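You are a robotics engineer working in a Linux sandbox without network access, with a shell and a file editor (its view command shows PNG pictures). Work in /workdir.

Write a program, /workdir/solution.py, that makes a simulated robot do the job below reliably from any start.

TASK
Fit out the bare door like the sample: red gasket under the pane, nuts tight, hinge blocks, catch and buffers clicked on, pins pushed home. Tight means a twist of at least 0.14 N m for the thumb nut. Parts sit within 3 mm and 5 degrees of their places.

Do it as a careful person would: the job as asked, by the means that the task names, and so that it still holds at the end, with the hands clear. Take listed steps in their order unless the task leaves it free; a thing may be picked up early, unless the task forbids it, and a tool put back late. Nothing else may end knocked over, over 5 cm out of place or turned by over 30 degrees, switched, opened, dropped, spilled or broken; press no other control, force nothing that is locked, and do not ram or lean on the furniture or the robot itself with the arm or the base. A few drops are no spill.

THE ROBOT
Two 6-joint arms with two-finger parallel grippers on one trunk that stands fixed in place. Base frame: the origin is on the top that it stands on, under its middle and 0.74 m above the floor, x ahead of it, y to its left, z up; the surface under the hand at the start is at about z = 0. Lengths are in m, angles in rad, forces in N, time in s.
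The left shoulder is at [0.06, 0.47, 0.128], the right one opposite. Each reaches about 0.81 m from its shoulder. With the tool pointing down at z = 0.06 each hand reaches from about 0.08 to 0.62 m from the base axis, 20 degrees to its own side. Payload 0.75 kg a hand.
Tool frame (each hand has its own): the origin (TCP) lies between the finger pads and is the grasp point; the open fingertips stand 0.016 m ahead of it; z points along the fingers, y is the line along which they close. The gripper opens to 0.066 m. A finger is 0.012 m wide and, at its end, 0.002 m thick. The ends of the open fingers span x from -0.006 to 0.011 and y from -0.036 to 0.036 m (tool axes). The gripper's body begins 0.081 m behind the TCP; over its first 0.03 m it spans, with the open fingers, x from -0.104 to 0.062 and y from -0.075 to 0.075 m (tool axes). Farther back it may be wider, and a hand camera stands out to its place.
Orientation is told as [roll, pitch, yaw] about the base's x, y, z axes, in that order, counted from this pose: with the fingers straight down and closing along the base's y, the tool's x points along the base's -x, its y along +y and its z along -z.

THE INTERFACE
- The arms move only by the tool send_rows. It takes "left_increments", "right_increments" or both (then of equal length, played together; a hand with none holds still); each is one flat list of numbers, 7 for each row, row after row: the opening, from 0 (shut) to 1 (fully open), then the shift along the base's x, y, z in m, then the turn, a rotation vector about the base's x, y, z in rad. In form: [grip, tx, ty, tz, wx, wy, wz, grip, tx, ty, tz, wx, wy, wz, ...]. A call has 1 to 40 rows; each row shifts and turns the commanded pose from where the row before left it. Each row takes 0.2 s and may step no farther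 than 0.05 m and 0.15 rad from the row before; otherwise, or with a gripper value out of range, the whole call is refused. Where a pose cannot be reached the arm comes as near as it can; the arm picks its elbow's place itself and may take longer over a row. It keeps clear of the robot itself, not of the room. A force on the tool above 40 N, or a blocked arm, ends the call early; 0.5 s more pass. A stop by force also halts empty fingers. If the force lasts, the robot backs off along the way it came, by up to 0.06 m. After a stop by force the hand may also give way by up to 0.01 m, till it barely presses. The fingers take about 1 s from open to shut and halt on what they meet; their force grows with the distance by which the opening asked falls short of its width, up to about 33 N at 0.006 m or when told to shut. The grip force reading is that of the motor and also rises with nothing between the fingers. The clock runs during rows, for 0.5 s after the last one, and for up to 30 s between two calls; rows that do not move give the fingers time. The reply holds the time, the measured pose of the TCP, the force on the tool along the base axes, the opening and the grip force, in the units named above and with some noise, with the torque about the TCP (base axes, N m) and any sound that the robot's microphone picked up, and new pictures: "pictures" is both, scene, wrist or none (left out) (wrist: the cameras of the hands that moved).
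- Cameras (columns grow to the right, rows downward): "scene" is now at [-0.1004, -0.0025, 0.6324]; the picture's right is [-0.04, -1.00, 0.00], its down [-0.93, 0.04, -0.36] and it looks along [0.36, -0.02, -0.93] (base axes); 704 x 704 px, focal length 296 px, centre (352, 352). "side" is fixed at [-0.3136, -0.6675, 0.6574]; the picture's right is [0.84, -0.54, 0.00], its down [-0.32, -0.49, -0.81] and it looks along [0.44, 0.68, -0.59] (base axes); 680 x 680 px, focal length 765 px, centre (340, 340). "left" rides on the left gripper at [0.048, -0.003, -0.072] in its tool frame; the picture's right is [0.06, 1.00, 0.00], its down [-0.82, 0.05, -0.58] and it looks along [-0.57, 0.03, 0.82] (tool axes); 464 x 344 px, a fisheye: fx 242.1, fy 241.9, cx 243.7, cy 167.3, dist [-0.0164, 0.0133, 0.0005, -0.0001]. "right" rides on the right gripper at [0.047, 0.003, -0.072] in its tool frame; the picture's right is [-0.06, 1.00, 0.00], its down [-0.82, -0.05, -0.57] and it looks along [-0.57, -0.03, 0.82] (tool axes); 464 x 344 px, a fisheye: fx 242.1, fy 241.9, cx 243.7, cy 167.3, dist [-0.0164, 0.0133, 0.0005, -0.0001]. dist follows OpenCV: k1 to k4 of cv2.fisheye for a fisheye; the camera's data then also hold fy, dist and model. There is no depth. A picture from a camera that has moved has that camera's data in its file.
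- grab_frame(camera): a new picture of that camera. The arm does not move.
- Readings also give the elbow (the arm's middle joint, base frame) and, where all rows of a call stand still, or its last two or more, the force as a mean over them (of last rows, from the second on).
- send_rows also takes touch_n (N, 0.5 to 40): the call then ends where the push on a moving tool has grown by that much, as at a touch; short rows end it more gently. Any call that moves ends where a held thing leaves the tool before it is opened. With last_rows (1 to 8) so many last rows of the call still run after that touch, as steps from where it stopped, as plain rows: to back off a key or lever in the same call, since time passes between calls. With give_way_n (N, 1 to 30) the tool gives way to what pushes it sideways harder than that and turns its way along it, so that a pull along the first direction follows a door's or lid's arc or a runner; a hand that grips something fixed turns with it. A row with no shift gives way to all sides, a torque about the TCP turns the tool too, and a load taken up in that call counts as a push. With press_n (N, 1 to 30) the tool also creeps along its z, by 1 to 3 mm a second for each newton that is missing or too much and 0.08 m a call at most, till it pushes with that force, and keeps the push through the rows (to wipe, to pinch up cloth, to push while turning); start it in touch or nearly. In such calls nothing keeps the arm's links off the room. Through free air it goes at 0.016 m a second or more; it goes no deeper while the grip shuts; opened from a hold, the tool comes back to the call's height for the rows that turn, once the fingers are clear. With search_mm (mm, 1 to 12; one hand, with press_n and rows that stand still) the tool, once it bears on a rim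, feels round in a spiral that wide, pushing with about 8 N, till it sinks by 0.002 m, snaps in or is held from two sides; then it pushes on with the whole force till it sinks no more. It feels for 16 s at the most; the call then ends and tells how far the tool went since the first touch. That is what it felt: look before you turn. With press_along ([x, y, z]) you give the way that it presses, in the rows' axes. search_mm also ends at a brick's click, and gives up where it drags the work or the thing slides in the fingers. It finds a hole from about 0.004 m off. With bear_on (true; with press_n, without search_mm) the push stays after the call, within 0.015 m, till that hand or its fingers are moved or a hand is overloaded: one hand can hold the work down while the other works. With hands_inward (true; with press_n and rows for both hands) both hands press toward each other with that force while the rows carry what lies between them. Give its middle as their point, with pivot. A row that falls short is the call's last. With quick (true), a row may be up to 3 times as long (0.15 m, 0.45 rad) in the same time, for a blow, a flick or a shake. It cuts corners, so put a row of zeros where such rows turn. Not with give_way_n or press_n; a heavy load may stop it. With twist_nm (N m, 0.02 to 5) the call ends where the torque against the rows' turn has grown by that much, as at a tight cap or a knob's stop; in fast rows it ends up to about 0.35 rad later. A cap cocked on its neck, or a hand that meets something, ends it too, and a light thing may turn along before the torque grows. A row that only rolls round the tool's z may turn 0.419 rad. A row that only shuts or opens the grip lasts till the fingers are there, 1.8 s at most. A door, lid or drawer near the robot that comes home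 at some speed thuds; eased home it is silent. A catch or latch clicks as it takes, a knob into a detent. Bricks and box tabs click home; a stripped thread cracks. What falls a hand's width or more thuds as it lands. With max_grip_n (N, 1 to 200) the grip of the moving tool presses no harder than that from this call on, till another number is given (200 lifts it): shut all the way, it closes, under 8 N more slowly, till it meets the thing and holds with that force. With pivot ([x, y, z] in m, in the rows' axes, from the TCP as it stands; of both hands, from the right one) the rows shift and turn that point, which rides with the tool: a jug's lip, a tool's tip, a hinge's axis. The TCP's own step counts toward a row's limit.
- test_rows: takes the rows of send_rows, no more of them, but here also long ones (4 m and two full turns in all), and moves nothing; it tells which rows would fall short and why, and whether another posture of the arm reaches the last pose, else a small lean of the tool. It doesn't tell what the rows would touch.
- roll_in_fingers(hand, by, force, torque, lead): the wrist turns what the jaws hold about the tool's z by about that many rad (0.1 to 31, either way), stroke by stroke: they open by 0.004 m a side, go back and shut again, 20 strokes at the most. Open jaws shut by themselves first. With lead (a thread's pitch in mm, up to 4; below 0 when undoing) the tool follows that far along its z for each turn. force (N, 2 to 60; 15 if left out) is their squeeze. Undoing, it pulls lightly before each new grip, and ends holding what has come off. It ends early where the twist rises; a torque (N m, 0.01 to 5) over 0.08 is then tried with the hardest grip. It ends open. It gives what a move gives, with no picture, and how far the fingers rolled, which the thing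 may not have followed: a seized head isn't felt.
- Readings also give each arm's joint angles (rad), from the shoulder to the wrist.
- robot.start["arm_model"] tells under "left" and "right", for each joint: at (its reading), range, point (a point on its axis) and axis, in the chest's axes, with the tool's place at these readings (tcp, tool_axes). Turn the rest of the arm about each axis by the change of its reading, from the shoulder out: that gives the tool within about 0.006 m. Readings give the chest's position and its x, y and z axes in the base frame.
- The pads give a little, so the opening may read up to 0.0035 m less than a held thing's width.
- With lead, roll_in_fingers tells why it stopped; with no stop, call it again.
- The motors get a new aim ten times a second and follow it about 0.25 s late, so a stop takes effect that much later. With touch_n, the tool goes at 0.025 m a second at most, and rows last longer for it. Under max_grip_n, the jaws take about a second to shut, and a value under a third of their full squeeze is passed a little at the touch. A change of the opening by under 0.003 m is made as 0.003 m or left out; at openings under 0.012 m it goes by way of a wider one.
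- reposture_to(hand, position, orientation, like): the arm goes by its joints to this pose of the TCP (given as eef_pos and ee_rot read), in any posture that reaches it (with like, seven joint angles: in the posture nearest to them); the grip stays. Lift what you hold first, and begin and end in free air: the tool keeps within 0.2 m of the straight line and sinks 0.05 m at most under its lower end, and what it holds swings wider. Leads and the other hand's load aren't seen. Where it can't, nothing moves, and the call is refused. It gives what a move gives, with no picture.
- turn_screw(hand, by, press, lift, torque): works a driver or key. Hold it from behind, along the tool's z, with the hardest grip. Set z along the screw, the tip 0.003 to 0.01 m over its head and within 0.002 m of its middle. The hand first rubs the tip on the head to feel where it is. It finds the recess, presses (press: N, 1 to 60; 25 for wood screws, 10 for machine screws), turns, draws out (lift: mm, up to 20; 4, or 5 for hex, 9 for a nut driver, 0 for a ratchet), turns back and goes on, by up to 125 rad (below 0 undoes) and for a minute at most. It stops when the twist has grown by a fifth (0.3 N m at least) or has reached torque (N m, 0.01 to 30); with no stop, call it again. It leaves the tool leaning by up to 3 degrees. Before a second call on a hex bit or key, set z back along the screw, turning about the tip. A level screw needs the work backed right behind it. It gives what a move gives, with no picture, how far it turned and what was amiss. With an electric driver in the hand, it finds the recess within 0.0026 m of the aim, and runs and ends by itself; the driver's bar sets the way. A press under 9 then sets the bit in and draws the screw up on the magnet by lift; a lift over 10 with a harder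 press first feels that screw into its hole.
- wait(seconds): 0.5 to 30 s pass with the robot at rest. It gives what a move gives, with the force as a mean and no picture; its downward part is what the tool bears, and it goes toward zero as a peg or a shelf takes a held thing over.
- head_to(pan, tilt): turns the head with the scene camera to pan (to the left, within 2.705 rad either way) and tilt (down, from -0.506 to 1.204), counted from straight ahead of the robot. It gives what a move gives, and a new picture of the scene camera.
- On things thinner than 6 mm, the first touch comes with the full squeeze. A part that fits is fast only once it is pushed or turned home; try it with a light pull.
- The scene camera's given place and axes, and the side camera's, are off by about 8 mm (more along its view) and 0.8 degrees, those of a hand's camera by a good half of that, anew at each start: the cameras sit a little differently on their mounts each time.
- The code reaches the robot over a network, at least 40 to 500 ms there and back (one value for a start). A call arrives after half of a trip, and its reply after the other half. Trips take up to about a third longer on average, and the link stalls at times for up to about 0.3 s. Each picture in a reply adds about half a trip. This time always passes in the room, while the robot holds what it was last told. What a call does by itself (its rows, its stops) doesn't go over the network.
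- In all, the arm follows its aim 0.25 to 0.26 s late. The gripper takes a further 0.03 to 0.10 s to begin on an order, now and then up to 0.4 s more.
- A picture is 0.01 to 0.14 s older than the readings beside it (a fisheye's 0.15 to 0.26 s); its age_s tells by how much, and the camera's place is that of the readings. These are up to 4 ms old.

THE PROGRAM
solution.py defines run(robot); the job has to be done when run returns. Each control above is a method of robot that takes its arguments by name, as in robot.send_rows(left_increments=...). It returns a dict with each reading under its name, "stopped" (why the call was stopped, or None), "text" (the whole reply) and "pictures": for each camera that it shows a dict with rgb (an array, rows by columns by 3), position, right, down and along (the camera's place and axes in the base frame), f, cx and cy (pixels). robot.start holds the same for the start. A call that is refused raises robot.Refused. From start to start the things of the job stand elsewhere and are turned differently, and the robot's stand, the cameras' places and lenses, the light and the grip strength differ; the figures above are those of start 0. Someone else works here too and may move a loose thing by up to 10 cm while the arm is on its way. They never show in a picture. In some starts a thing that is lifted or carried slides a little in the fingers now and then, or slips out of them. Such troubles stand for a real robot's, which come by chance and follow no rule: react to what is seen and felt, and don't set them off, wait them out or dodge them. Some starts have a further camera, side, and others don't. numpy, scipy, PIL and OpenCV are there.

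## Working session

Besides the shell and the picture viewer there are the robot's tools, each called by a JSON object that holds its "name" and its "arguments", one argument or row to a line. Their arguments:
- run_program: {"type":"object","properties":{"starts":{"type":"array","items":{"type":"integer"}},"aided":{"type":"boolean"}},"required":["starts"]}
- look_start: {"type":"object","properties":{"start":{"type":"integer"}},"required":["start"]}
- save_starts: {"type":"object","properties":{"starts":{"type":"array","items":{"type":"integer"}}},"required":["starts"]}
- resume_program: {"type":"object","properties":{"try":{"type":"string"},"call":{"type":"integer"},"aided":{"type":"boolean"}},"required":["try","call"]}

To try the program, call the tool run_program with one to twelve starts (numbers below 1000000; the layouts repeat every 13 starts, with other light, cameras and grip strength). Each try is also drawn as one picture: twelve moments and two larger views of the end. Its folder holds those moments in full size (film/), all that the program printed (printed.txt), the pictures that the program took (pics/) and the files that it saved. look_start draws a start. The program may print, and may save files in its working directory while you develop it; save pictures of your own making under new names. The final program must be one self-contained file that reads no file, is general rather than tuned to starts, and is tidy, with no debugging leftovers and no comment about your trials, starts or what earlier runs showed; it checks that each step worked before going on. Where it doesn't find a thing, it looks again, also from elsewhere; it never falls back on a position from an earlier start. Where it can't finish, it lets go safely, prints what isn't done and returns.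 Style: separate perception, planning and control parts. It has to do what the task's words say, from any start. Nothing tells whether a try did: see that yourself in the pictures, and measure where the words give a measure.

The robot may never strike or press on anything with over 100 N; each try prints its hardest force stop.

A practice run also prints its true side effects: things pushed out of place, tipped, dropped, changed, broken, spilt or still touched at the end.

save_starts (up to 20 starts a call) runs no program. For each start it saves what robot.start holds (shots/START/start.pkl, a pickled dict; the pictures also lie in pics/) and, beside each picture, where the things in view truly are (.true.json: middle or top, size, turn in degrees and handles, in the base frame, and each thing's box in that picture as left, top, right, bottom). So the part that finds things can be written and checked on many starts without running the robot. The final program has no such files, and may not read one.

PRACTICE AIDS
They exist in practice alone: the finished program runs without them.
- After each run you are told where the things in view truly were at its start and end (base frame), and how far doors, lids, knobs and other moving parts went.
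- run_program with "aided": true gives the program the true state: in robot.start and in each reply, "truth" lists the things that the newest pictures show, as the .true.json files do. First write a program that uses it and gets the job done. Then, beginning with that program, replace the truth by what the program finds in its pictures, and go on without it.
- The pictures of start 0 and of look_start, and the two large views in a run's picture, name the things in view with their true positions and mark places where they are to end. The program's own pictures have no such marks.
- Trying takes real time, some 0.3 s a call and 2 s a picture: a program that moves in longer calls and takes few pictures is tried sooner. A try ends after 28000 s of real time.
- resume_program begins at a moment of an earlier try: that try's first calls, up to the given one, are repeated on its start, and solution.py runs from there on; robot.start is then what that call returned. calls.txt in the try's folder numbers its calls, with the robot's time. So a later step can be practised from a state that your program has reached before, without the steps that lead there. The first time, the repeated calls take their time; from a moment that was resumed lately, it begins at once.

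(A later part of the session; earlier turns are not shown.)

View /workdir/view/a.png

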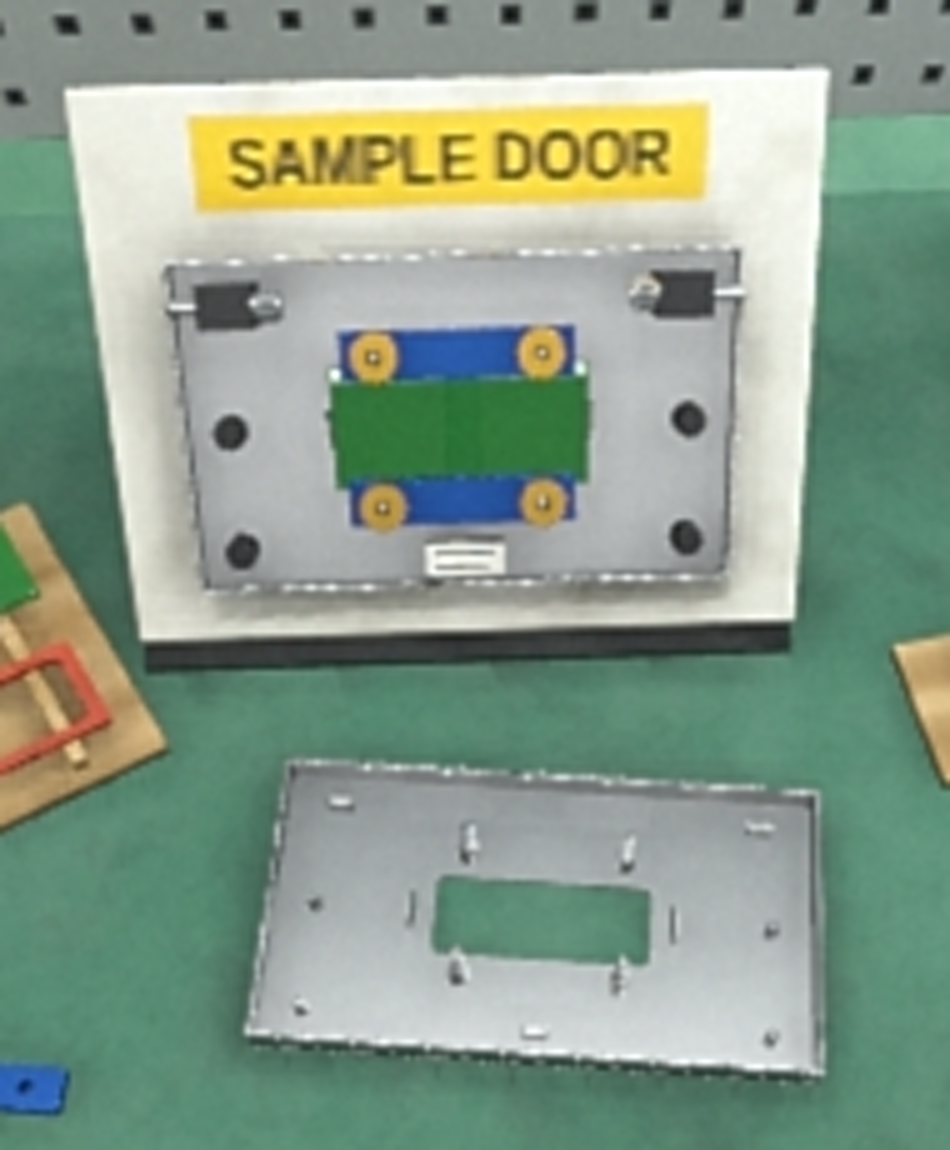

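View /workdir/view/b.png

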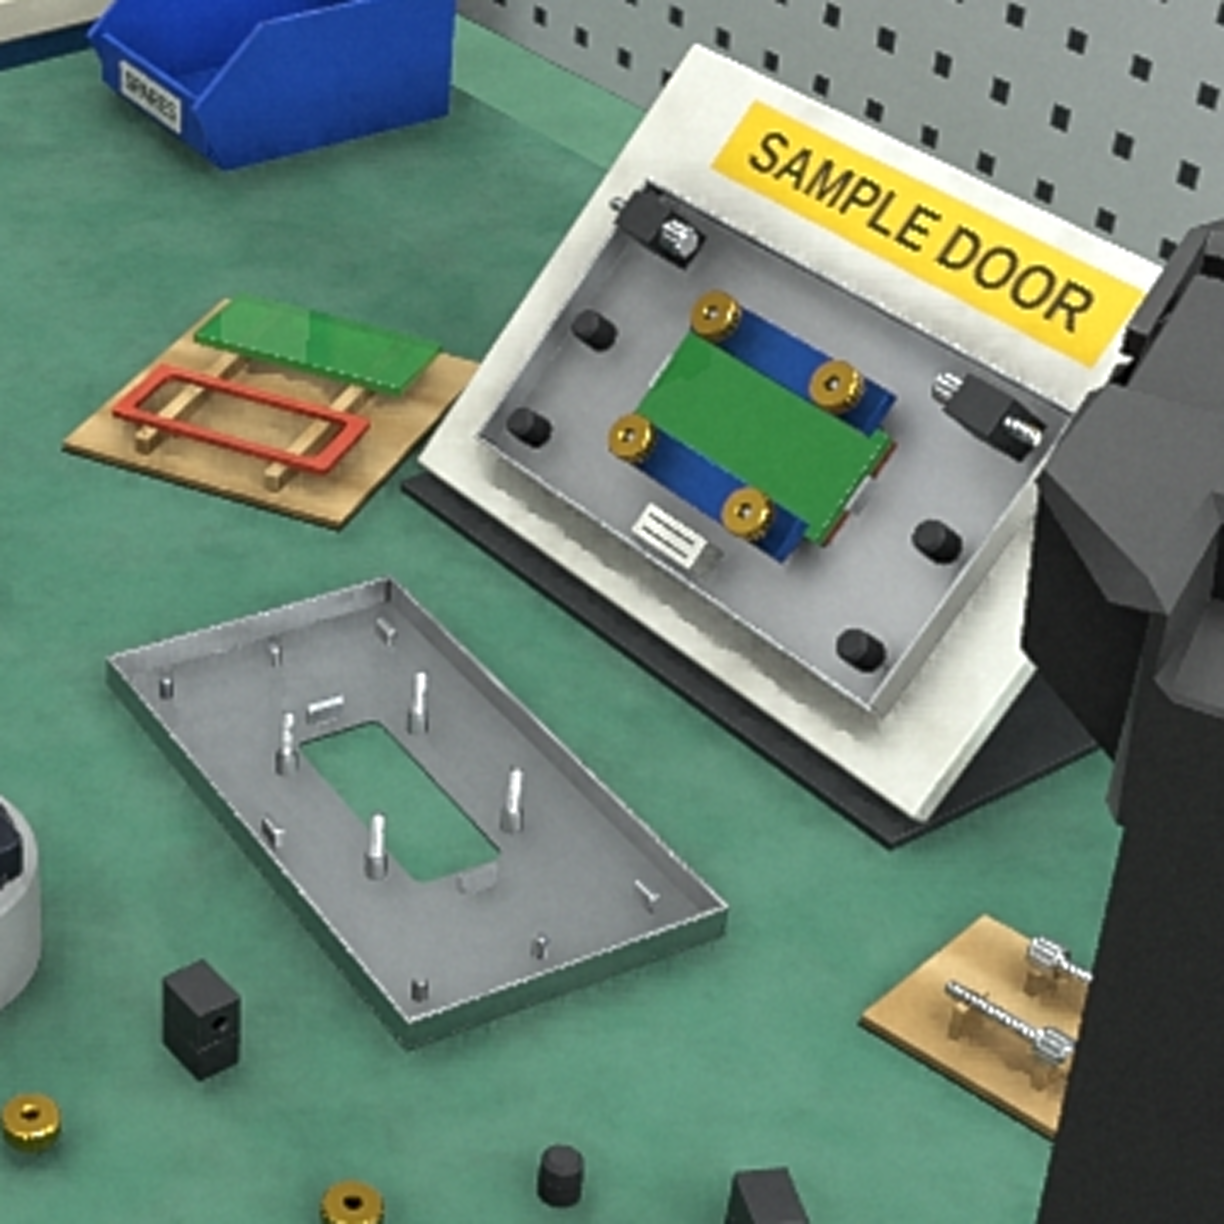

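```bash
cd /workdir; python3 -c "
import cv2,numpy as np
for k,ss in enumerate([range(0,6),range(6,12)]):
    ims=[]
    for s in ss:
        im=cv2.imread(f'shots/{s}/pics/000_scene.png')[130:500,80:640]
        im=cv2.resize(im,None,fx=1.5,fy=1.5,interpolation=cv2.INTER_CUBIC)
        cv2.putText(im,str(s),(10,30),0,1,(0,0,255),2)
        ims.append(im)
    cv2.imwrite(f'view/m{k}.png',np.vstack([np.hstack(ims[i:i+2]) for i in (0,2,4)]))
"
```

```text
(no output)
```

View /workdir/view/m0.png

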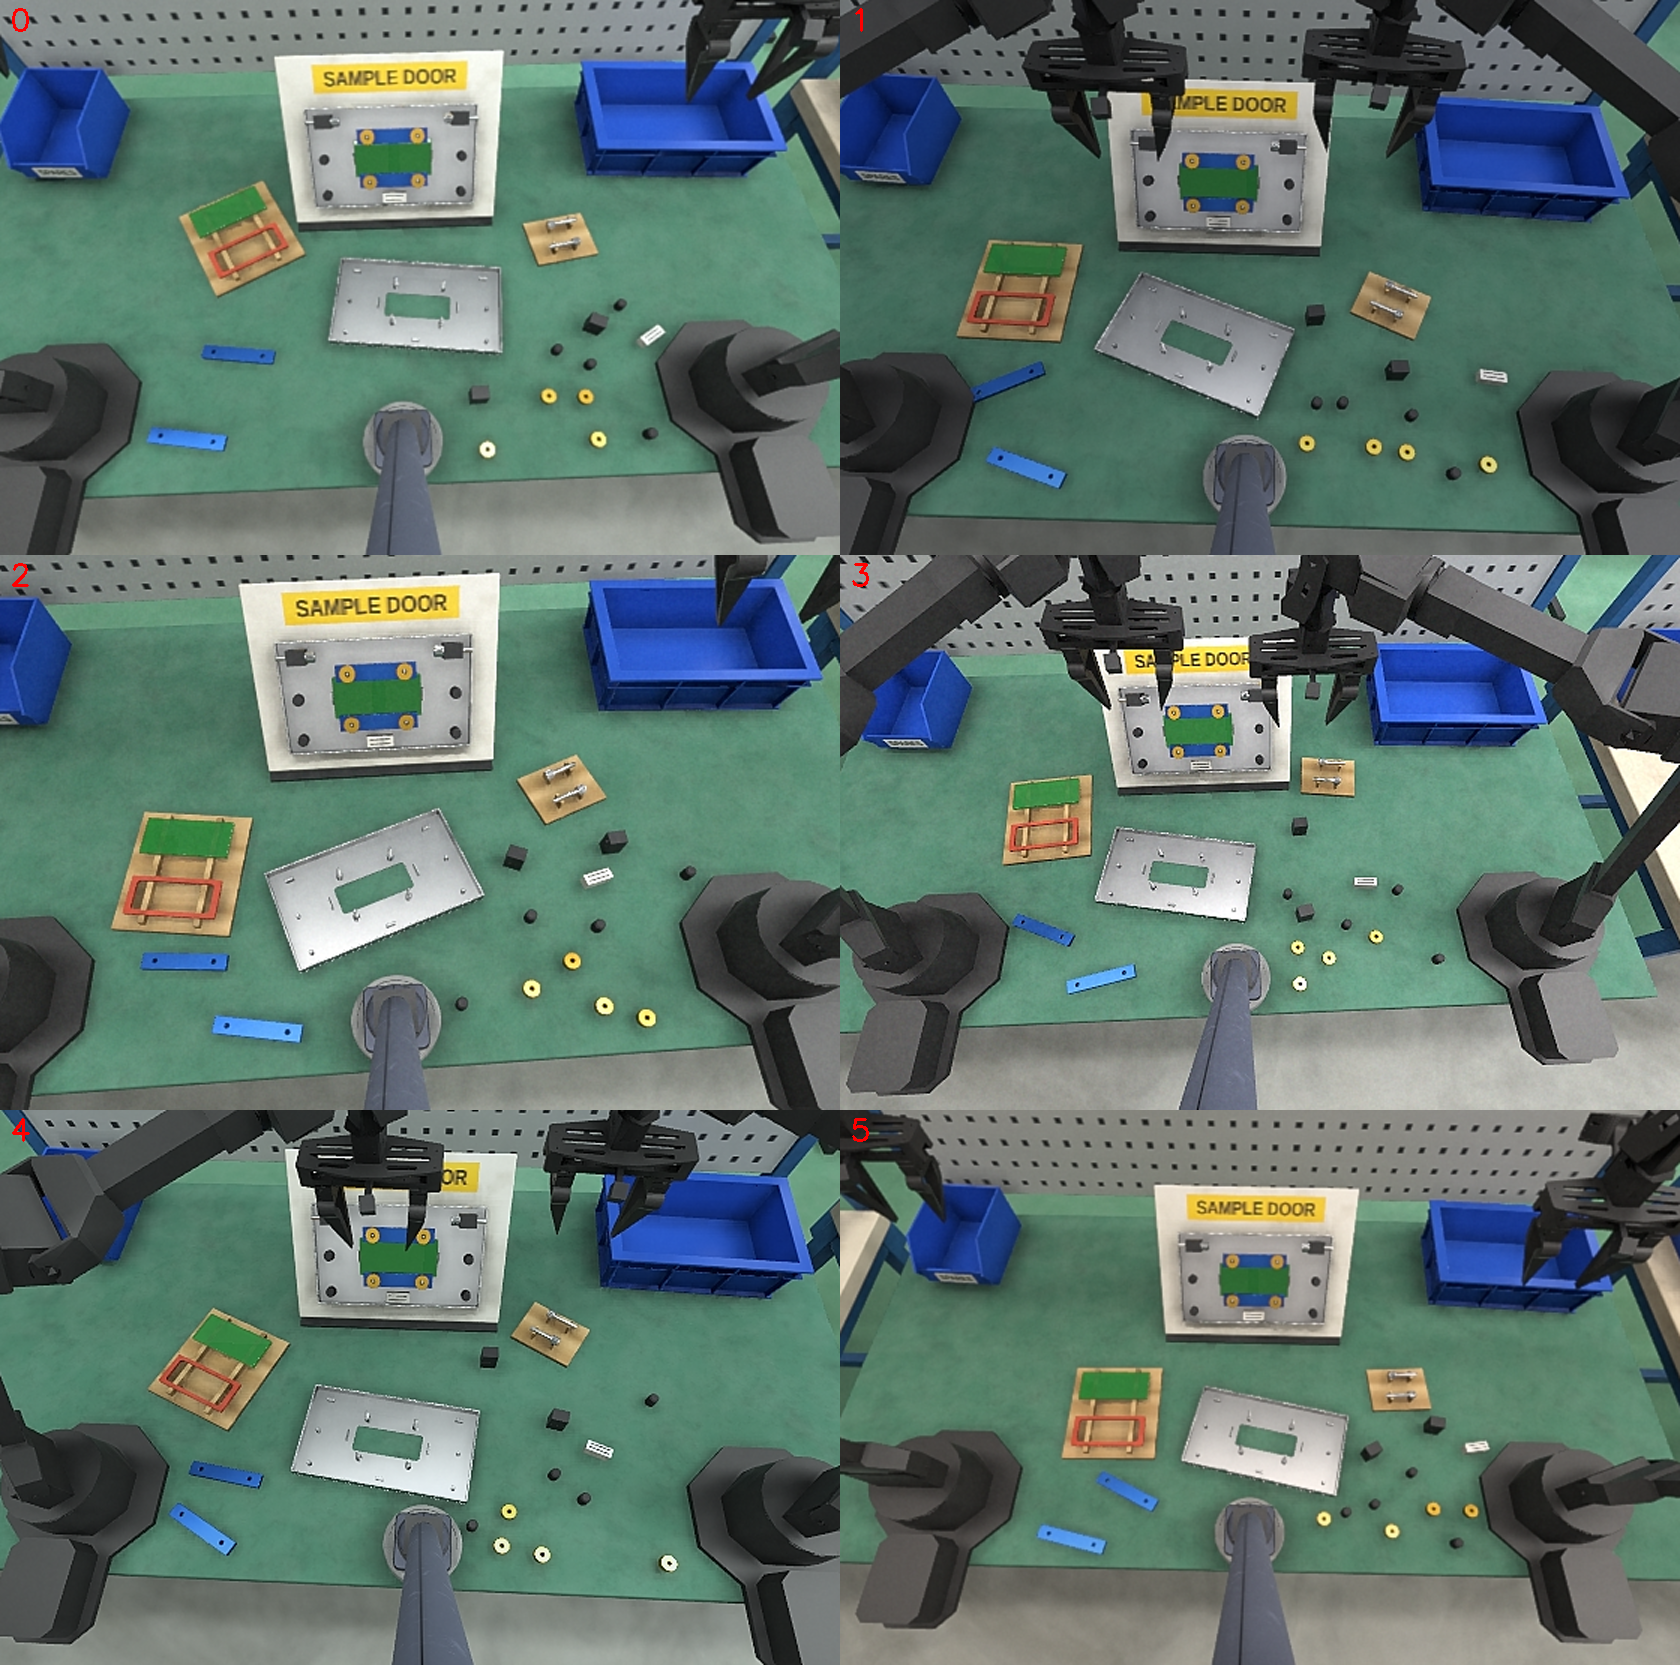

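View /workdir/view/m1.png

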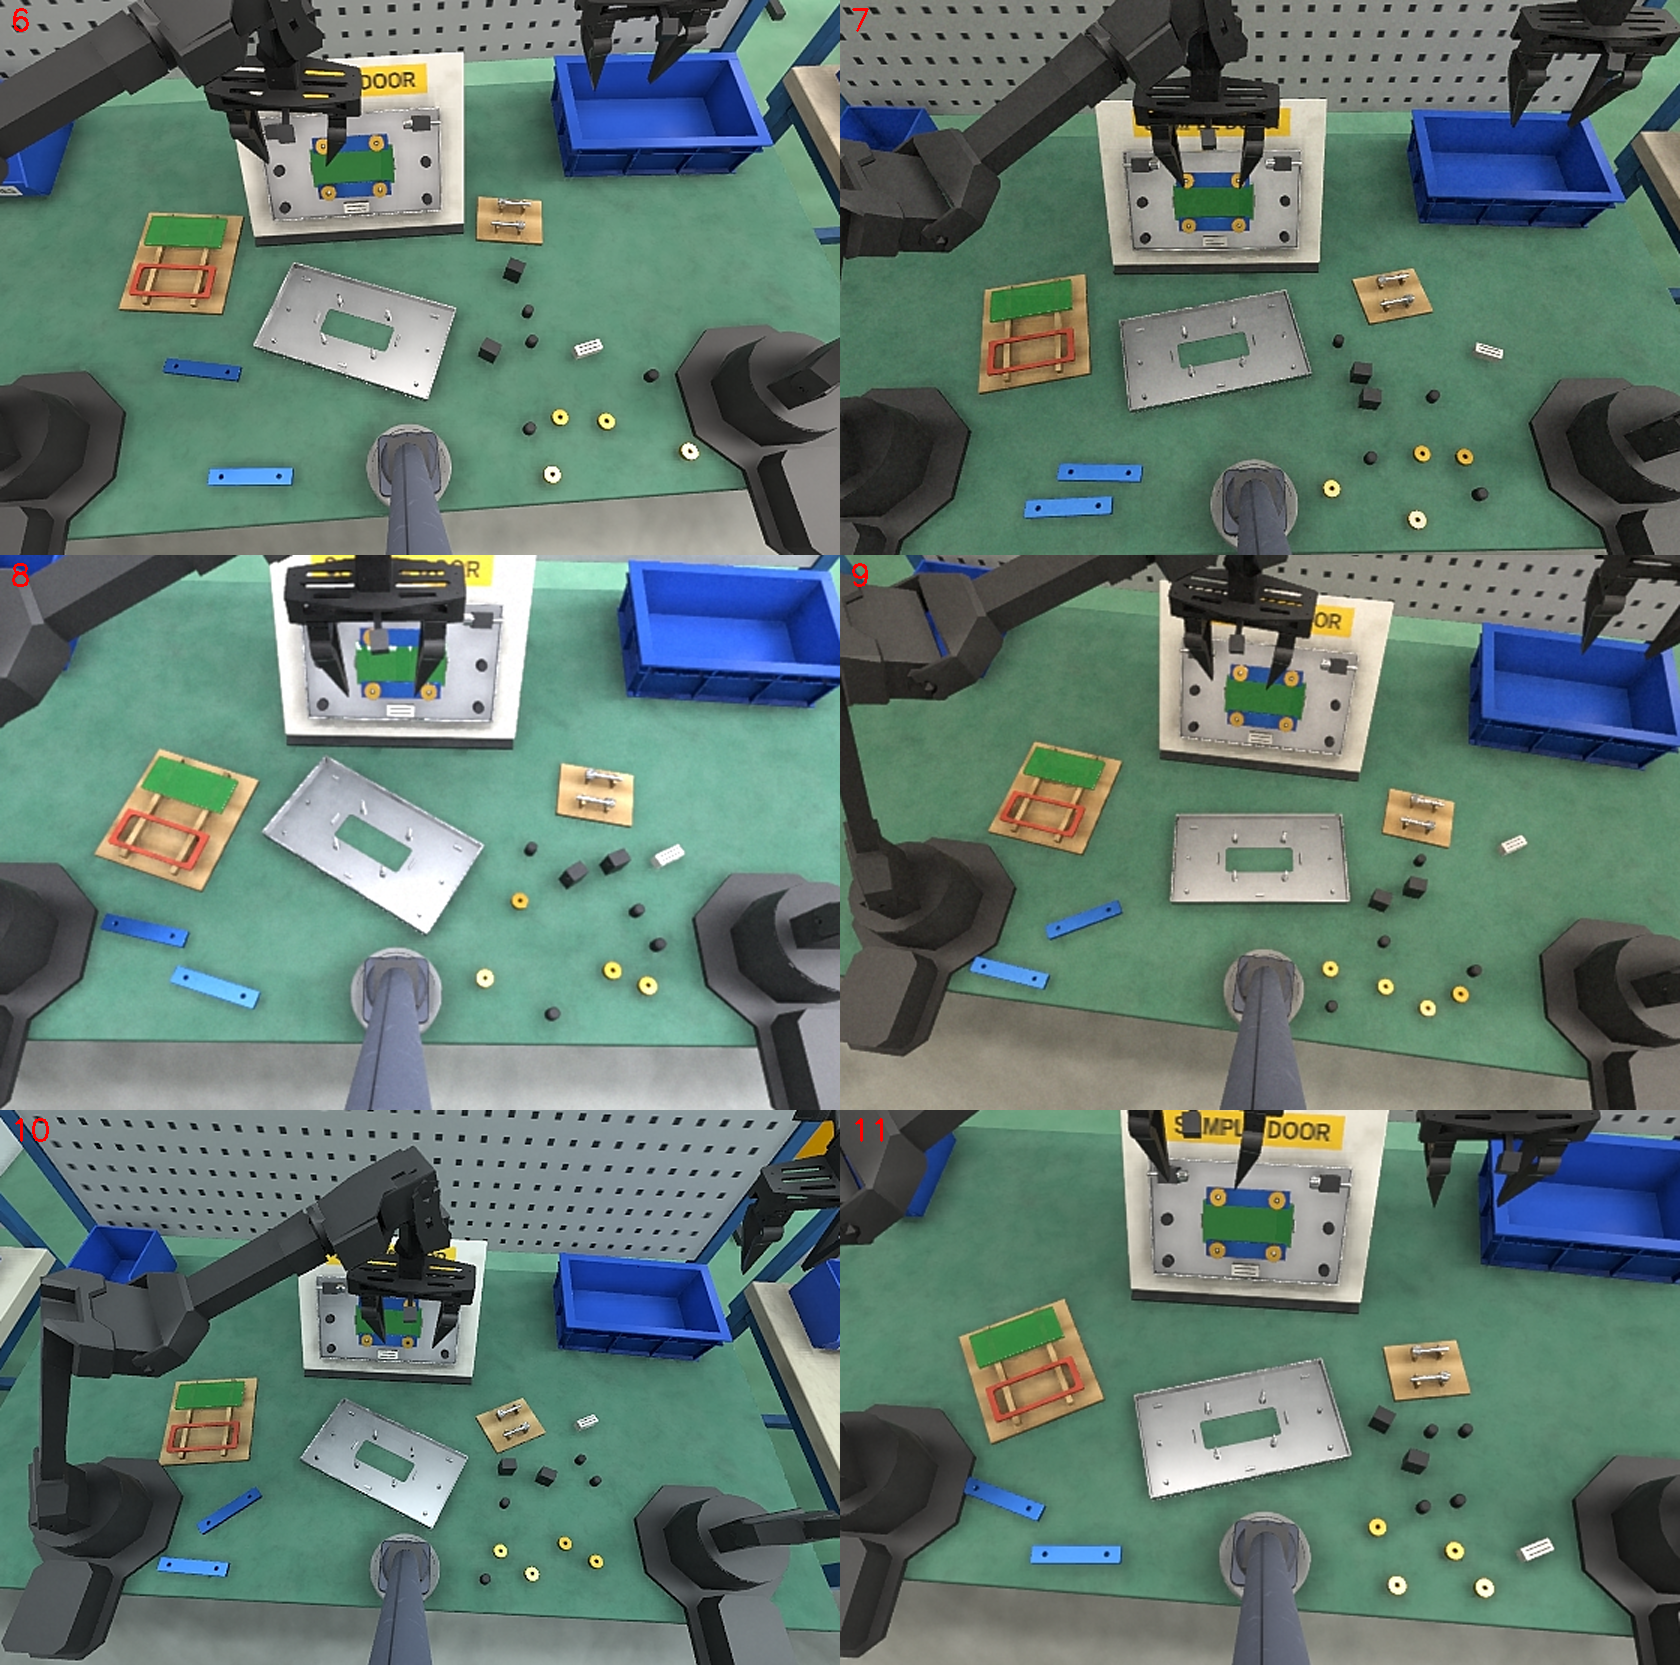

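```bash
cd /workdir; cat > solution.py <<'EOF'
import numpy as np, os, sys, time, pickle
from scipy.spatial.transform import Rotation as Rot
R0=np.diag([-1.,1,-1])
def pose(r,h):
    return np.array(r[h+'_eef_pos']), Rot.from_euler('xyz',r[h+'_ee_rot']).as_matrix()@R0
def run(robot):
    print(os.getcwd(), os.listdir('.'), os.path.exists('/workdir/shots'), sys.version, os.cpu_count())
    r=robot.start
    cmd={h:pose(r,h) for h in ('left','right')}
    log=[]
    def go(h,p,yaw,grip=1,pics=None,step=0.03,hold=0):
        p0,Ra=cmd[h]
        Rb=Rot.from_euler('z',yaw).as_matrix()@R0
        w=Rot.from_matrix(Rb@Ra.T).as_rotvec(); d=np.array(p)-p0
        n=int(max(1,np.ceil(np.linalg.norm(d)/step),np.ceil(np.linalg.norm(w)/0.14)))
        rows=[]
        for i in range(n): rows+=[grip,*(d/n),*(w/n)]
        for i in range(hold): rows+=[grip,0,0,0,0,0,0]
        rows=[float(x) for x in rows]
        t0=time.time()
        kw={h+'_increments':rows}
        if pics: kw['pictures']=pics
        r=robot.send_rows(**kw)
        cmd[h]=(np.array(p),Rb)
        print('GO',h,p,yaw,'real',round(time.time()-t0,2)); print(r['text'])
        log.append(r)
        return r
    print(robot.test_rows(right_increments=[1,-0.3,0.25,-0.26,0,0,0]))
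    print(robot.test_rows(right_increments=[1,-0.3,0.29,-0.26,0,0,0]))
    go('right',[0.2,-0.03,0.2],0,pics='both')
    go('right',[0.2,-0.03,0.2],0)
    go('right',[0.2,-0.03,0.12],0,pics='wrist')
    go('right',[0.2,-0.03,0.07],0,pics='wrist')
    go('right',[0.2,-0.03,0.07],0,grip=0,pics='wrist',hold=5)
    go('right',[0.2,-0.03,0.07],1.57,grip=1,pics='wrist')
    go('right',[0.2,-0.03,0.07],-1.0,pics='wrist')
    go('right',[0.15,-0.28,0.09],0,pics='wrist')
    go('right',[0.31,-0.26,0.07],0,pics='wrist')
    go('right',[0.31,-0.26,0.07],1.57,pics='wrist')
    go('right',[0.06,-0.22,0.07],1.57,pics='both')
    pickle.dump(log,open('log.pkl','wb'))
EOF
```

```text
(no output)
```

{"name": "run_program", "arguments": {
  "starts": [0],
  "aided": true
}}

```text
start 0: the program ran to its end; ended at 28 s after 13 calls; force stops 0; side effects: none; picture: runs/002_start0/film.png
truly, at the start (base frame, m): bare housing door middle [0.207, -0.029, 0.016], turned -96.0 degrees; window gasket middle [0.308, 0.232, 0.018], turned -62.0 degrees; laser window pane middle [0.382, 0.272, 0.019], turned -62.0 degrees; glazing bar middle [0.019, 0.29, 0.004], turned -99.0 degrees; glazing bar middle [0.138, 0.234, 0.004], turned -97.0 degrees; hinge pin middle [0.297, -0.264, 0.02], turned 106.0 degrees; hinge pin middle [0.339, -0.267, 0.02], turned 94.0 degrees; thumb nut middle [-0.011, -0.111, 0.007], turned -58.0 degrees; thumb nut middle [0.054, -0.254, 0.007], turned -83.0 degrees; thumb nut middle [0.057, -0.203, 0.007], turned -127.0 degrees; thumb nut middle [-0.004, -0.26, 0.007], turned -123.0 degrees; hinge block middle [0.061, -0.106, 0.016], turned -89.0 degrees; hinge block middle [0.161, -0.287, 0.016], turned -116.0 degrees; magnetic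 catch middle [0.141, -0.368, 0.009], turned -59.0 degrees; rubber buffer middle [0.126, -0.227, 0.009], turned -89.0 degrees; rubber buffer middle [0.102, -0.271, 0.009], turned -64.0 degrees
truly, at the end (base frame, m): bare housing door middle [0.207, -0.029, 0.016], turned -96.0 degrees; window gasket middle [0.308, 0.232, 0.018], turned -62.0 degrees; laser window pane middle [0.382, 0.272, 0.019], turned -62.0 degrees; glazing bar middle [0.019, 0.29, 0.004], turned -99.0 degrees; glazing bar middle [0.138, 0.234, 0.004], turned -97.0 degrees; hinge pin middle [0.297, -0.264, 0.02], turned 106.0 degrees; hinge pin middle [0.339, -0.267, 0.02], turned 94.0 degrees; thumb nut middle [-0.011, -0.111, 0.007], turned -58.0 degrees; thumb nut middle [0.054, -0.254, 0.007], turned -83.0 degrees; thumb nut middle [0.057, -0.203, 0.007], turned -127.0 degrees; thumb nut middle [-0.004, -0.26, 0.007], turned -123.0 degrees; hinge block middle [0.061, -0.106, 0.016], turned -89.0 degrees; hinge block middle [0.161, -0.287, 0.016], turned -116.0 degrees; magnetic catch middle [0.141, -0.368, 0.009], turned -59.0 degrees; rubber buffer middle [0.126, -0.227, 0.009], turned -89.0 degrees; rubber buffer middle [0.102, -0.271, 0.009], turned -64.0 degrees
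8
left_eef_pos: [0.3957, 0.4708, 0.2705]
left_ee_rot: [0.0, 0.021, -0.002]
left_contact_force: [-0.2, -0.5, -1.1]
left_ft_torque: [0.01, -0.07, 0.0]
left_grip_width: 0.0661
left_grip_force: 0.0
left_joint angles: [-0.002, -0.056, 0.0, 1.496, 0.0, 1.724, -0.005]
left_elbow: [0.1029, 0.4699, 0.431]
right_eef_pos: [0.3051, -0.2638, 0.0701]
right_ee_rot: [-0.009, -0.003, -0.002]
right_contact_force: [-3.6, -2.3, 0.5]
right_ft_torque: [0.0, -0.01, -0.03]
right_grip_width: 0.0661
right_grip_force: 0.1
right_joint angles: [0.705, 0.019, 0.0, 2.103, -0.01, 1.023, 0.71]
right_elbow: [0.1099, -0.428, 0.427]
right joints allow a turn about the tool's z of: [2.269, -3.665]
chest position: [0.0, 0.0, 0.128]
chest axes: [[1.0, 0.0, 0.0], [0.0, 1.0, 0.0], [0.0, 0.0, 1.0]]
head pan, tilt: [-0.044, 1.201]
GO right [0.31, -0.26, 0.07] 1.57 real 3.97
t: 24.9
left_eef_pos: [0.3957, 0.4708, 0.2705]
left_ee_rot: [0.0, 0.023, -0.002]
left_contact_force: [-1.2, 0.2, -0.1]
left_ft_torque: [-0.01, -0.04, -0.03]
left_grip_width: 0.0661
left_grip_force: 0.0
left_joint angles: [-0.002, -0.056, 0.0, 1.496, 0.0, 1.724, -0.005]
left_elbow: [0.1029, 0.4699, 0.431]
right_eef_pos: [0.3056, -0.2626, 0.0699]
right_ee_rot: [0.021, -0.007, 1.567]
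right_contact_force: [-2.7, -0.6, -0.4]
right_ft_torque: [0.02, -0.07, -0.06]
right_grip_width: 0.0661
right_grip_force: 0.0
right_joint angles: [0.689, 0.028, 0.0, 2.091, 0.021, 1.033, -0.888]
right_elbow: [0.113, -0.427, 0.426]
right joints allow a turn about the tool's z of: [3.84, -2.094]
chest position: [0.0, 0.0, 0.128]
chest axes: [[1.0, 0.0, 0.0], [0.0, 1.0, 0.0], [0.0, 0.0, 1.0]]
head pan, tilt: [-0.044, 1.201]
GO right [0.06, -0.22, 0.07] 1.57 real 4.51
t: 27.5
left_eef_pos: [0.3957, 0.4708, 0.2705]
left_ee_rot: [0.0, 0.023, -0.002]
left_contact_force: [-0.9, 0.2, -0.7]
left_ft_torque: [0.01, -0.03, 0.0]
left_grip_width: 0.0661
left_grip_force: 0.0
left_joint angles: [-0.002, -0.056, 0.0, 1.496, 0.0, 1.724, -0.005]
left_elbow: [0.1029, 0.4699, 0.431]
right_eef_pos: [0.0609, -0.2236, 0.0706]
right_ee_rot: [0.005, 0.005, 1.576]
right_contact_force: [-0.9, 0.6, -0.4]
right_ft_torque: [-0.07, -0.02, 0.06]
right_grip_width: 0.0661
right_grip_force: 0.0
right_joint angles: [1.562, -0.209, 0.0, 2.356, 0.007, 1.0, -0.017]
right_elbow: [0.06, -0.4739, 0.4342]
right joints allow a turn about the tool's z of: [2.967, -2.967]
chest position: [0.0, 0.0, 0.128]
chest axes: [[1.0, 0.0, 0.0], [0.0, 1.0, 0.0], [0.0, 0.0, 1.0]]
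head pan, tilt: [-0.044, 1.201]
```

```bash
cd /workdir; ls -R runs/002_start0; cat runs/002_start0/calls.txt; grep -v -E "^left|^chest|^head|elbow" runs/002_start0/printed.txt | cut -c1-1200
```

```text
runs/002_start0:
calls.txt
film
film.png
log.pkl
pics
printed.txt
solution.py

runs/002_start0/film:
00_0s.png
01_3s.png
02_3s.png
03_10s.png
04_10s.png
05_17s.png
06_17s.png
07_25s.png
08_25s.png
09_27s.png
10_27s.png
11_28s.png

runs/002_start0/pics:
000_left.json
000_left.png
000_right.json
000_right.png
000_scene.json
000_scene.png
000_side.json
000_side.png
003_right.json
003_right.png
003_scene.json
003_scene.png
005_right.json
005_right.png
006_right.json
006_right.png
007_right.json
007_right.png
009_right.json
009_right.png
010_right.json
010_right.png
012_right.json
012_right.png
013_right.json
013_right.png
014_right.json
014_right.png
016_right.json
016_right.png
016_scene.json
016_scene.png
1 0.1 s test_rows
2 0.3 s test_rows
3 3.4 s send_rows
4 4.4 s send_rows
5 5.7 s send_rows
6 6.8 s send_rows
7 9.6 s send_rows
8 12.7 s send_rows
9 17.3 s send_rows
10 19.8 s send_rows
11 21.8 s send_rows
12 24.9 s send_rows
13 27.5 s send_rows
/workdir/runs/002_start0 ['.link', 'solution.py', 'printed.txt', 'pics'] True 3.13.15 (main, Aug  5 2026, 12:25:43) [GCC 15.3.0] 2
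{'stopped': None, 'text': 'every row is in reach', 'every row is in reach': '', 'truth': [{'name': 'bare housing door', 'centre': [0.207, -0.029, 0.016], 'size': [0.25, 0.14, 0.032], 'yaw': -96.0, 'tilt': 0, 'foot_top_z': [0.0, 0.032]}, {'name': 'window gasket', 'centre': [0.308, 0.232, 0.018], 'size': [0.116, 0.052, 0.004], 'yaw': -62.0, 'tilt': 0, 'foot_top_z': [0.016, 0.02]}, {'name': 'laser window pane', 'centre': [0.382, 0.272, 0.019], 'size': [0.116, 0.052, 0.006], 'yaw': -62.0, 'tilt': 0, 'foot_top_z': [0.016, 0.022]}, {'name': 'glazing bar', 'centre': [0.019, 0.29, 0.004], 'size': [0.104, 0.02, 0.008], 'yaw': -99.0, 'tilt': 0, 'foot_top_z': [0.0, 0.008]}, {'name': 'glazing bar', 'centre': [0.138, 0.234, 0.004], 'size': [0.104, 0.02, 0.008], 'yaw': -97.0, 'tilt': 0, 'foot_top_z': [0.0, 0.008]}, {'name': 'hinge pin', 'centre': [0.297, -0.264, 0.02], 'size': [0.012, 0.012, 0.05], 'yaw': 106.0, 'tilt': 90, 'foot_top_z': [0.014, 0.026]}, {'name': 'hinge pin', 'centre': [0.339, -0.267, 0.02], 'size': [0.012, 0.012, 0.05], 'yaw': 94.0, 'tilt': 90, 'foot_top_z': [0.014, 0.026]}, {'name': 'thumb nut', 'centre': [-0.011, -0.111, 0.007], 'size': [0.02, 0.02, 0.014], 'yaw': -58.0, 'til
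{'stopped': None, 'text': "right hand would fall short: row 1 (row 1: the arm would meet the robot's body; short by 0.037 m and 0.0 rad; no clear posture reaches the last pose from here)", 'right hand would fall short': "row 1 (row 1: the arm would meet the robot's body; short by 0.037 m and 0.0 rad; no clear posture reaches the last pose from here)", 'truth': [{'name': 'bare housing door', 'centre': [0.207, -0.029, 0.016], 'size': [0.25, 0.14, 0.032], 'yaw': -96.0, 'tilt': 0, 'foot_top_z': [0.0, 0.032]}, {'name': 'window gasket', 'centre': [0.308, 0.232, 0.018], 'size': [0.116, 0.052, 0.004], 'yaw': -62.0, 'tilt': 0, 'foot_top_z': [0.016, 0.02]}, {'name': 'laser window pane', 'centre': [0.382, 0.272, 0.019], 'size': [0.116, 0.052, 0.006], 'yaw': -62.0, 'tilt': 0, 'foot_top_z': [0.016, 0.022]}, {'name': 'glazing bar', 'centre': [0.019, 0.29, 0.004], 'size': [0.104, 0.02, 0.008], 'yaw': -99.0, 'tilt': 0, 'foot_top_z': [0.0, 0.008]}, {'name': 'glazing bar', 'centre': [0.138, 0.234, 0.004], 'size': [0.104, 0.02, 0.008], 'yaw': -97.0, 'tilt': 0, 'foot_top_z': [0.0, 0.008]}, {'name': 'hinge pin', 'centre': [0.297, -0.264, 0.02], 'size': [0.012, 0.012, 0.05], 'yaw': 106.0, 'tilt': 90, 'f
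GO right [0.2, -0.03, 0.2] 0 real 5.12
t: 3.4
right_eef_pos: [0.2003, -0.0328, 0.196]
right_ee_rot: [-0.016, -0.009, 0.0]
right_contact_force: [-1.4, -6.1, -2.6]
right_ft_torque: [0.03, 0.0, 0.09]
right_grip_width: 0.0661
right_grip_force: 0.1
right_joint angles: [1.265, 0.363, 0.0, 1.182, -0.012, 1.611, 1.265]
right joints allow a turn about the tool's z of: [1.745, -4.189]
GO right [0.2, -0.03, 0.2] 0 real 0.84
t: 4.4
right_eef_pos: [0.2008, -0.0321, 0.1962]
right_ee_rot: [-0.016, -0.009, -0.002]
right_contact_force: [-2.8, -6.6, -2.8]
right_mean force: [-1.75, -6.75, -2.4]
right_ft_torque: [0.09, 0.03, 0.09]
right_grip_width: 0.0661
right_grip_force: 0.1
right_joint angles: [1.265, 0.365, 0.0, 1.178, -0.012, 1.613, 1.265]
right joints allow a turn about the tool's z of: [1.745, -4.189]
GO right [0.2, -0.03, 0.12] 0 real 2.45
t: 5.7
right_eef_pos: [0.2013, -0.0309, 0.1219]
right_ee_rot: [-0.007, -0.012, -0.005]
right_contact_force: [1.3, -0.3, 2.3]
right_ft_torque: [-0.08, 0.08, 0.07]
right_grip_width: 0.0661
right_grip_force: 0.0
right_joint angles: [1.265, 0.386, 0.0, 1.393, -0.012, 1.365, 1.272]
right joints allow a turn about the tool's z of: [1.745, -4.189]
GO right [0.2, -0.03, 0.07] 0 real 2.08
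t: 6.8
right_eef_pos: [0.2013, -0.0313, 0.072]
right_ee_rot: [-0.005, -0.012, -0.003]
right_contact_force: [0.6, -0.1, 1.9]
right_ft_torque: [-0.03, 0.04, 0.05]
right_grip_width: 0.0661
right_grip_force: 0.0
right_joint angles: [1.265, 0.431, 0.0, 1.492, -0.014, 1.22, 1.272]
right joints allow a turn about the tool's z of: [1.745, -4.189]
GO right [0.2, -0.03, 0.07] 0 real 3.25
t: 9.6
right_eef_pos: [0.201, -0.0321, 0.0677]
right_ee_rot: [-0.009, -0.014, -0.005]
right_contact_force: [1.3, 1.8, 0.7]
right_mean force: [0.82, 1.29, 1.26]
right_ft_torque: [-0.09, 0.07, 0.03]
right_grip_width: 0.0
right_grip_force: 22.6
right_joint angles: [1.265, 0.436, 0.0, 1.501, -0.016, 1.21, 1.276]
right joints allow a turn about the tool's z of: [1.745, -4.189]
GO right [0.2, -0.03, 0.07] 1.57 real 4.54
t: 12.7
right_eef_pos: [0.1977, -0.0333, 0.067]
right_ee_rot: [0.011, 0.009, 1.566]
right_contact_force: [-2.8, -3.5, 0.0]
right_ft_torque: [0.04, -0.11, -0.04]
right_grip_width: 0.0661
right_grip_force: 0.1
right_joint angles: [1.262, 0.436, 0.0, 1.504, 0.007, 1.215, -0.307]
right joints allow a turn about the tool's z of: [3.316, -2.618]
GO right [0.2, -0.03, 0.07] -1.0 real 5.81
t: 17.3
right_eef_pos: [0.2009, -0.0344, 0.0674]
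right_ee_rot: [-0.012, -0.032, -0.997]
right_contact_force: [-0.8, -5.6, -0.3]
right_ft_torque: [0.06, 0.04, 0.06]
right_grip_width: 0.0661
right_grip_force: 0.0
right_joint angles: [1.265, 0.445, 0.0, 1.487, -0.017, 1.237, 2.267]
right joints allow a turn about the tool's z of: [0.698, -5.236]
GO right [0.15, -0.28, 0.09] 0 real 3.74
t: 19.8
right_eef_pos: [0.1502, -0.2794, 0.0924]
right_ee_rot: [-0.003, -0.009, -0.001]
right_contact_force: [0.8, 3.3, 0.0]
right_ft_torque: [0.04, -0.06, -0.01]
right_grip_width: 0.0661
right_grip_force: 0.1
right_joint angles: [1.138, -0.38, 0.0, 2.424, -0.01, 1.098, 1.143]
right joints allow a turn about the tool's z of: [1.92, -4.189]
GO right [0.31, -0.26, 0.07] 0 real 2.39
t: 21.8
right_eef_pos: [0.3051, -0.2638, 0.0701]
right_ee_rot: [-0.009, -0.003, -0.002]
right_contact_force: [-3.6, -2.3, 0.5]
right_ft_torque: [0.0, -0.01, -0.03]
right_grip_width: 0.0661
right_grip_force: 0.1
right_joint angles: [0.705, 0.019, 0.0, 2.103, -0.01, 1.023, 0.71]
right joints allow a turn about the tool's z of: [2.269, -3.665]
GO right [0.31, -0.26, 0.07] 1.57 real 3.97
t: 24.9
right_eef_pos: [0.3056, -0.2626, 0.0699]
right_ee_rot: [0.021, -0.007, 1.567]
right_contact_force: [-2.7, -0.6, -0.4]
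right_ft_torque: [0.02, -0.07, -0.06]
right_grip_width: 0.0661
right_grip_force: 0.0
right_joint angles: [0.689, 0.028, 0.0, 2.091, 0.021, 1.033, -0.888]
right joints allow a turn about the tool's z of: [3.84, -2.094]
GO right [0.06, -0.22, 0.07] 1.57 real 4.51
t: 27.5
right_eef_pos: [0.0609, -0.2236, 0.0706]
right_ee_rot: [0.005, 0.005, 1.576]
right_contact_force: [-0.9, 0.6, -0.4]
right_ft_torque: [-0.07, -0.02, 0.06]
right_grip_width: 0.0661
right_grip_force: 0.0
right_joint angles: [1.562, -0.209, 0.0, 2.356, 0.007, 1.0, -0.017]
right joints allow a turn about the tool's z of: [2.967, -2.967]
```

View /workdir/runs/002_start0/film.png

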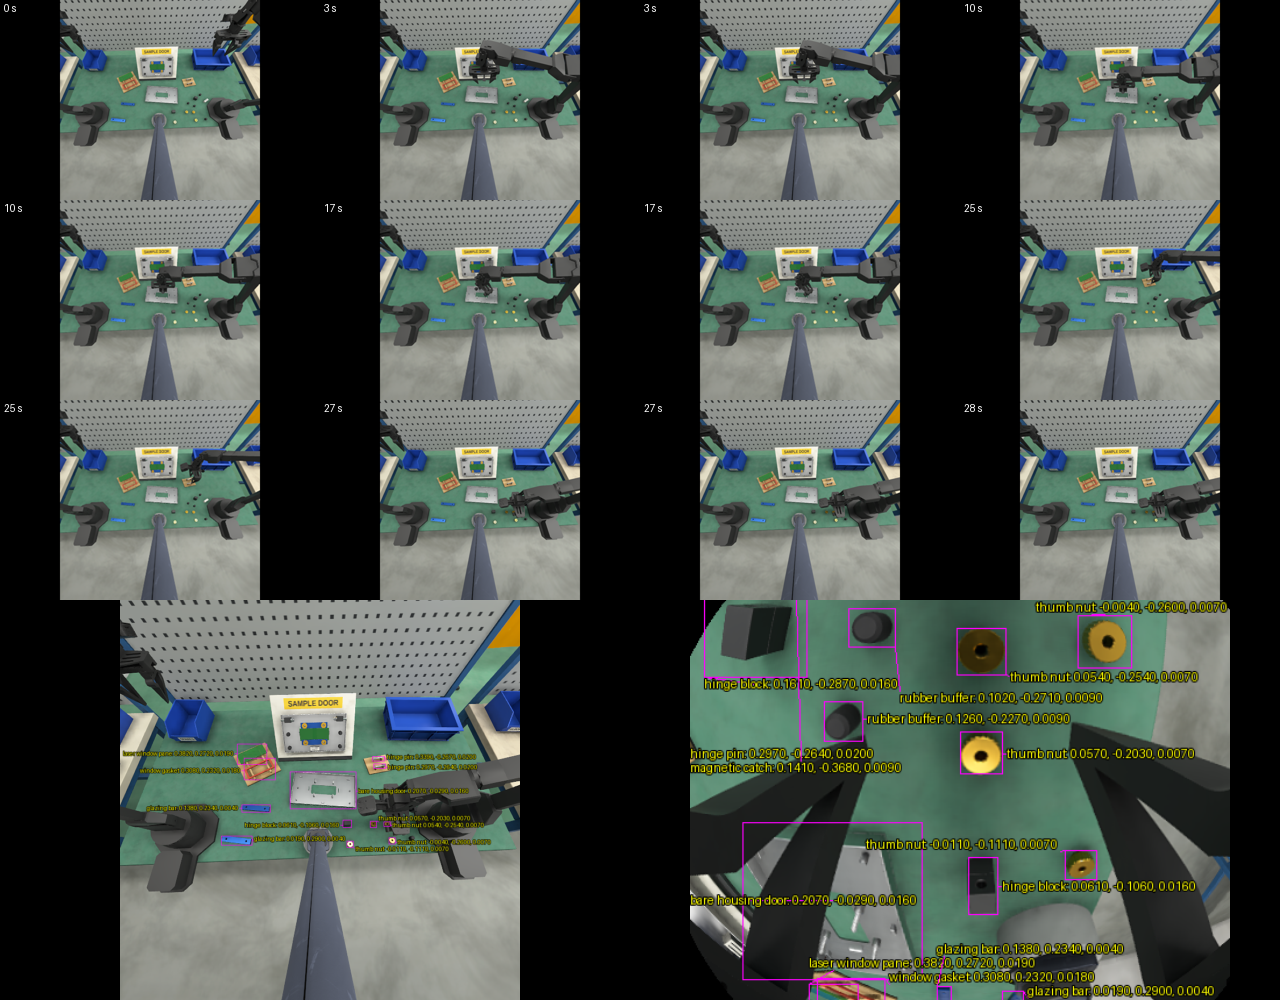

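```bash
cd /workdir; cat > tools/mont.py <<'EOF'
import sys,cv2,numpy as np,os
def mont(files,out,cols=3,scale=1.3,crop=None):
    ims=[]
    for f in files:
        im=cv2.imread(f) if isinstance(f,str) else f
        if crop: im=im[crop[1]:crop[3],crop[0]:crop[2]]
        im=cv2.resize(im,None,fx=scale,fy=scale,interpolation=cv2.INTER_CUBIC)
        if isinstance(f,str): cv2.putText(im,os.path.basename(f)[:-4],(5,18),0,0.55,(0,255,255),1)
        ims.append(im)
    h=max(i.shape[0] for i in ims); w=max(i.shape[1] for i in ims)
    ims=[cv2.copyMakeBorder(i,0,h-i.shape[0],0,w-i.shape[1],0) for i in ims]
    while len(ims)%cols: ims.append(np.zeros_like(ims[0]))
    cv2.imwrite(out,np.vstack([np.hstack(ims[i:i+cols]) for i in range(0,len(ims),cols)]))
if __name__=='__main__':
    import argparse
    a=argparse.ArgumentParser(); a.add_argument('files',nargs='+'); a.add_argument('-o',default='/workdir/view/a.png'); a.add_argument('-c',type=int,default=3); a.add_argument('-s',type=float,default=1.3); a.add_argument('-r',type=int,nargs=4)
    a=a.parse_args(); mont(a.files,a.o,a.c,a.s,a.r)
EOF
python3 tools/mont.py runs/002_start0/pics/0{03,05,06,07,09,10,12,13,14}_right.png
```

```text
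(no output)
```

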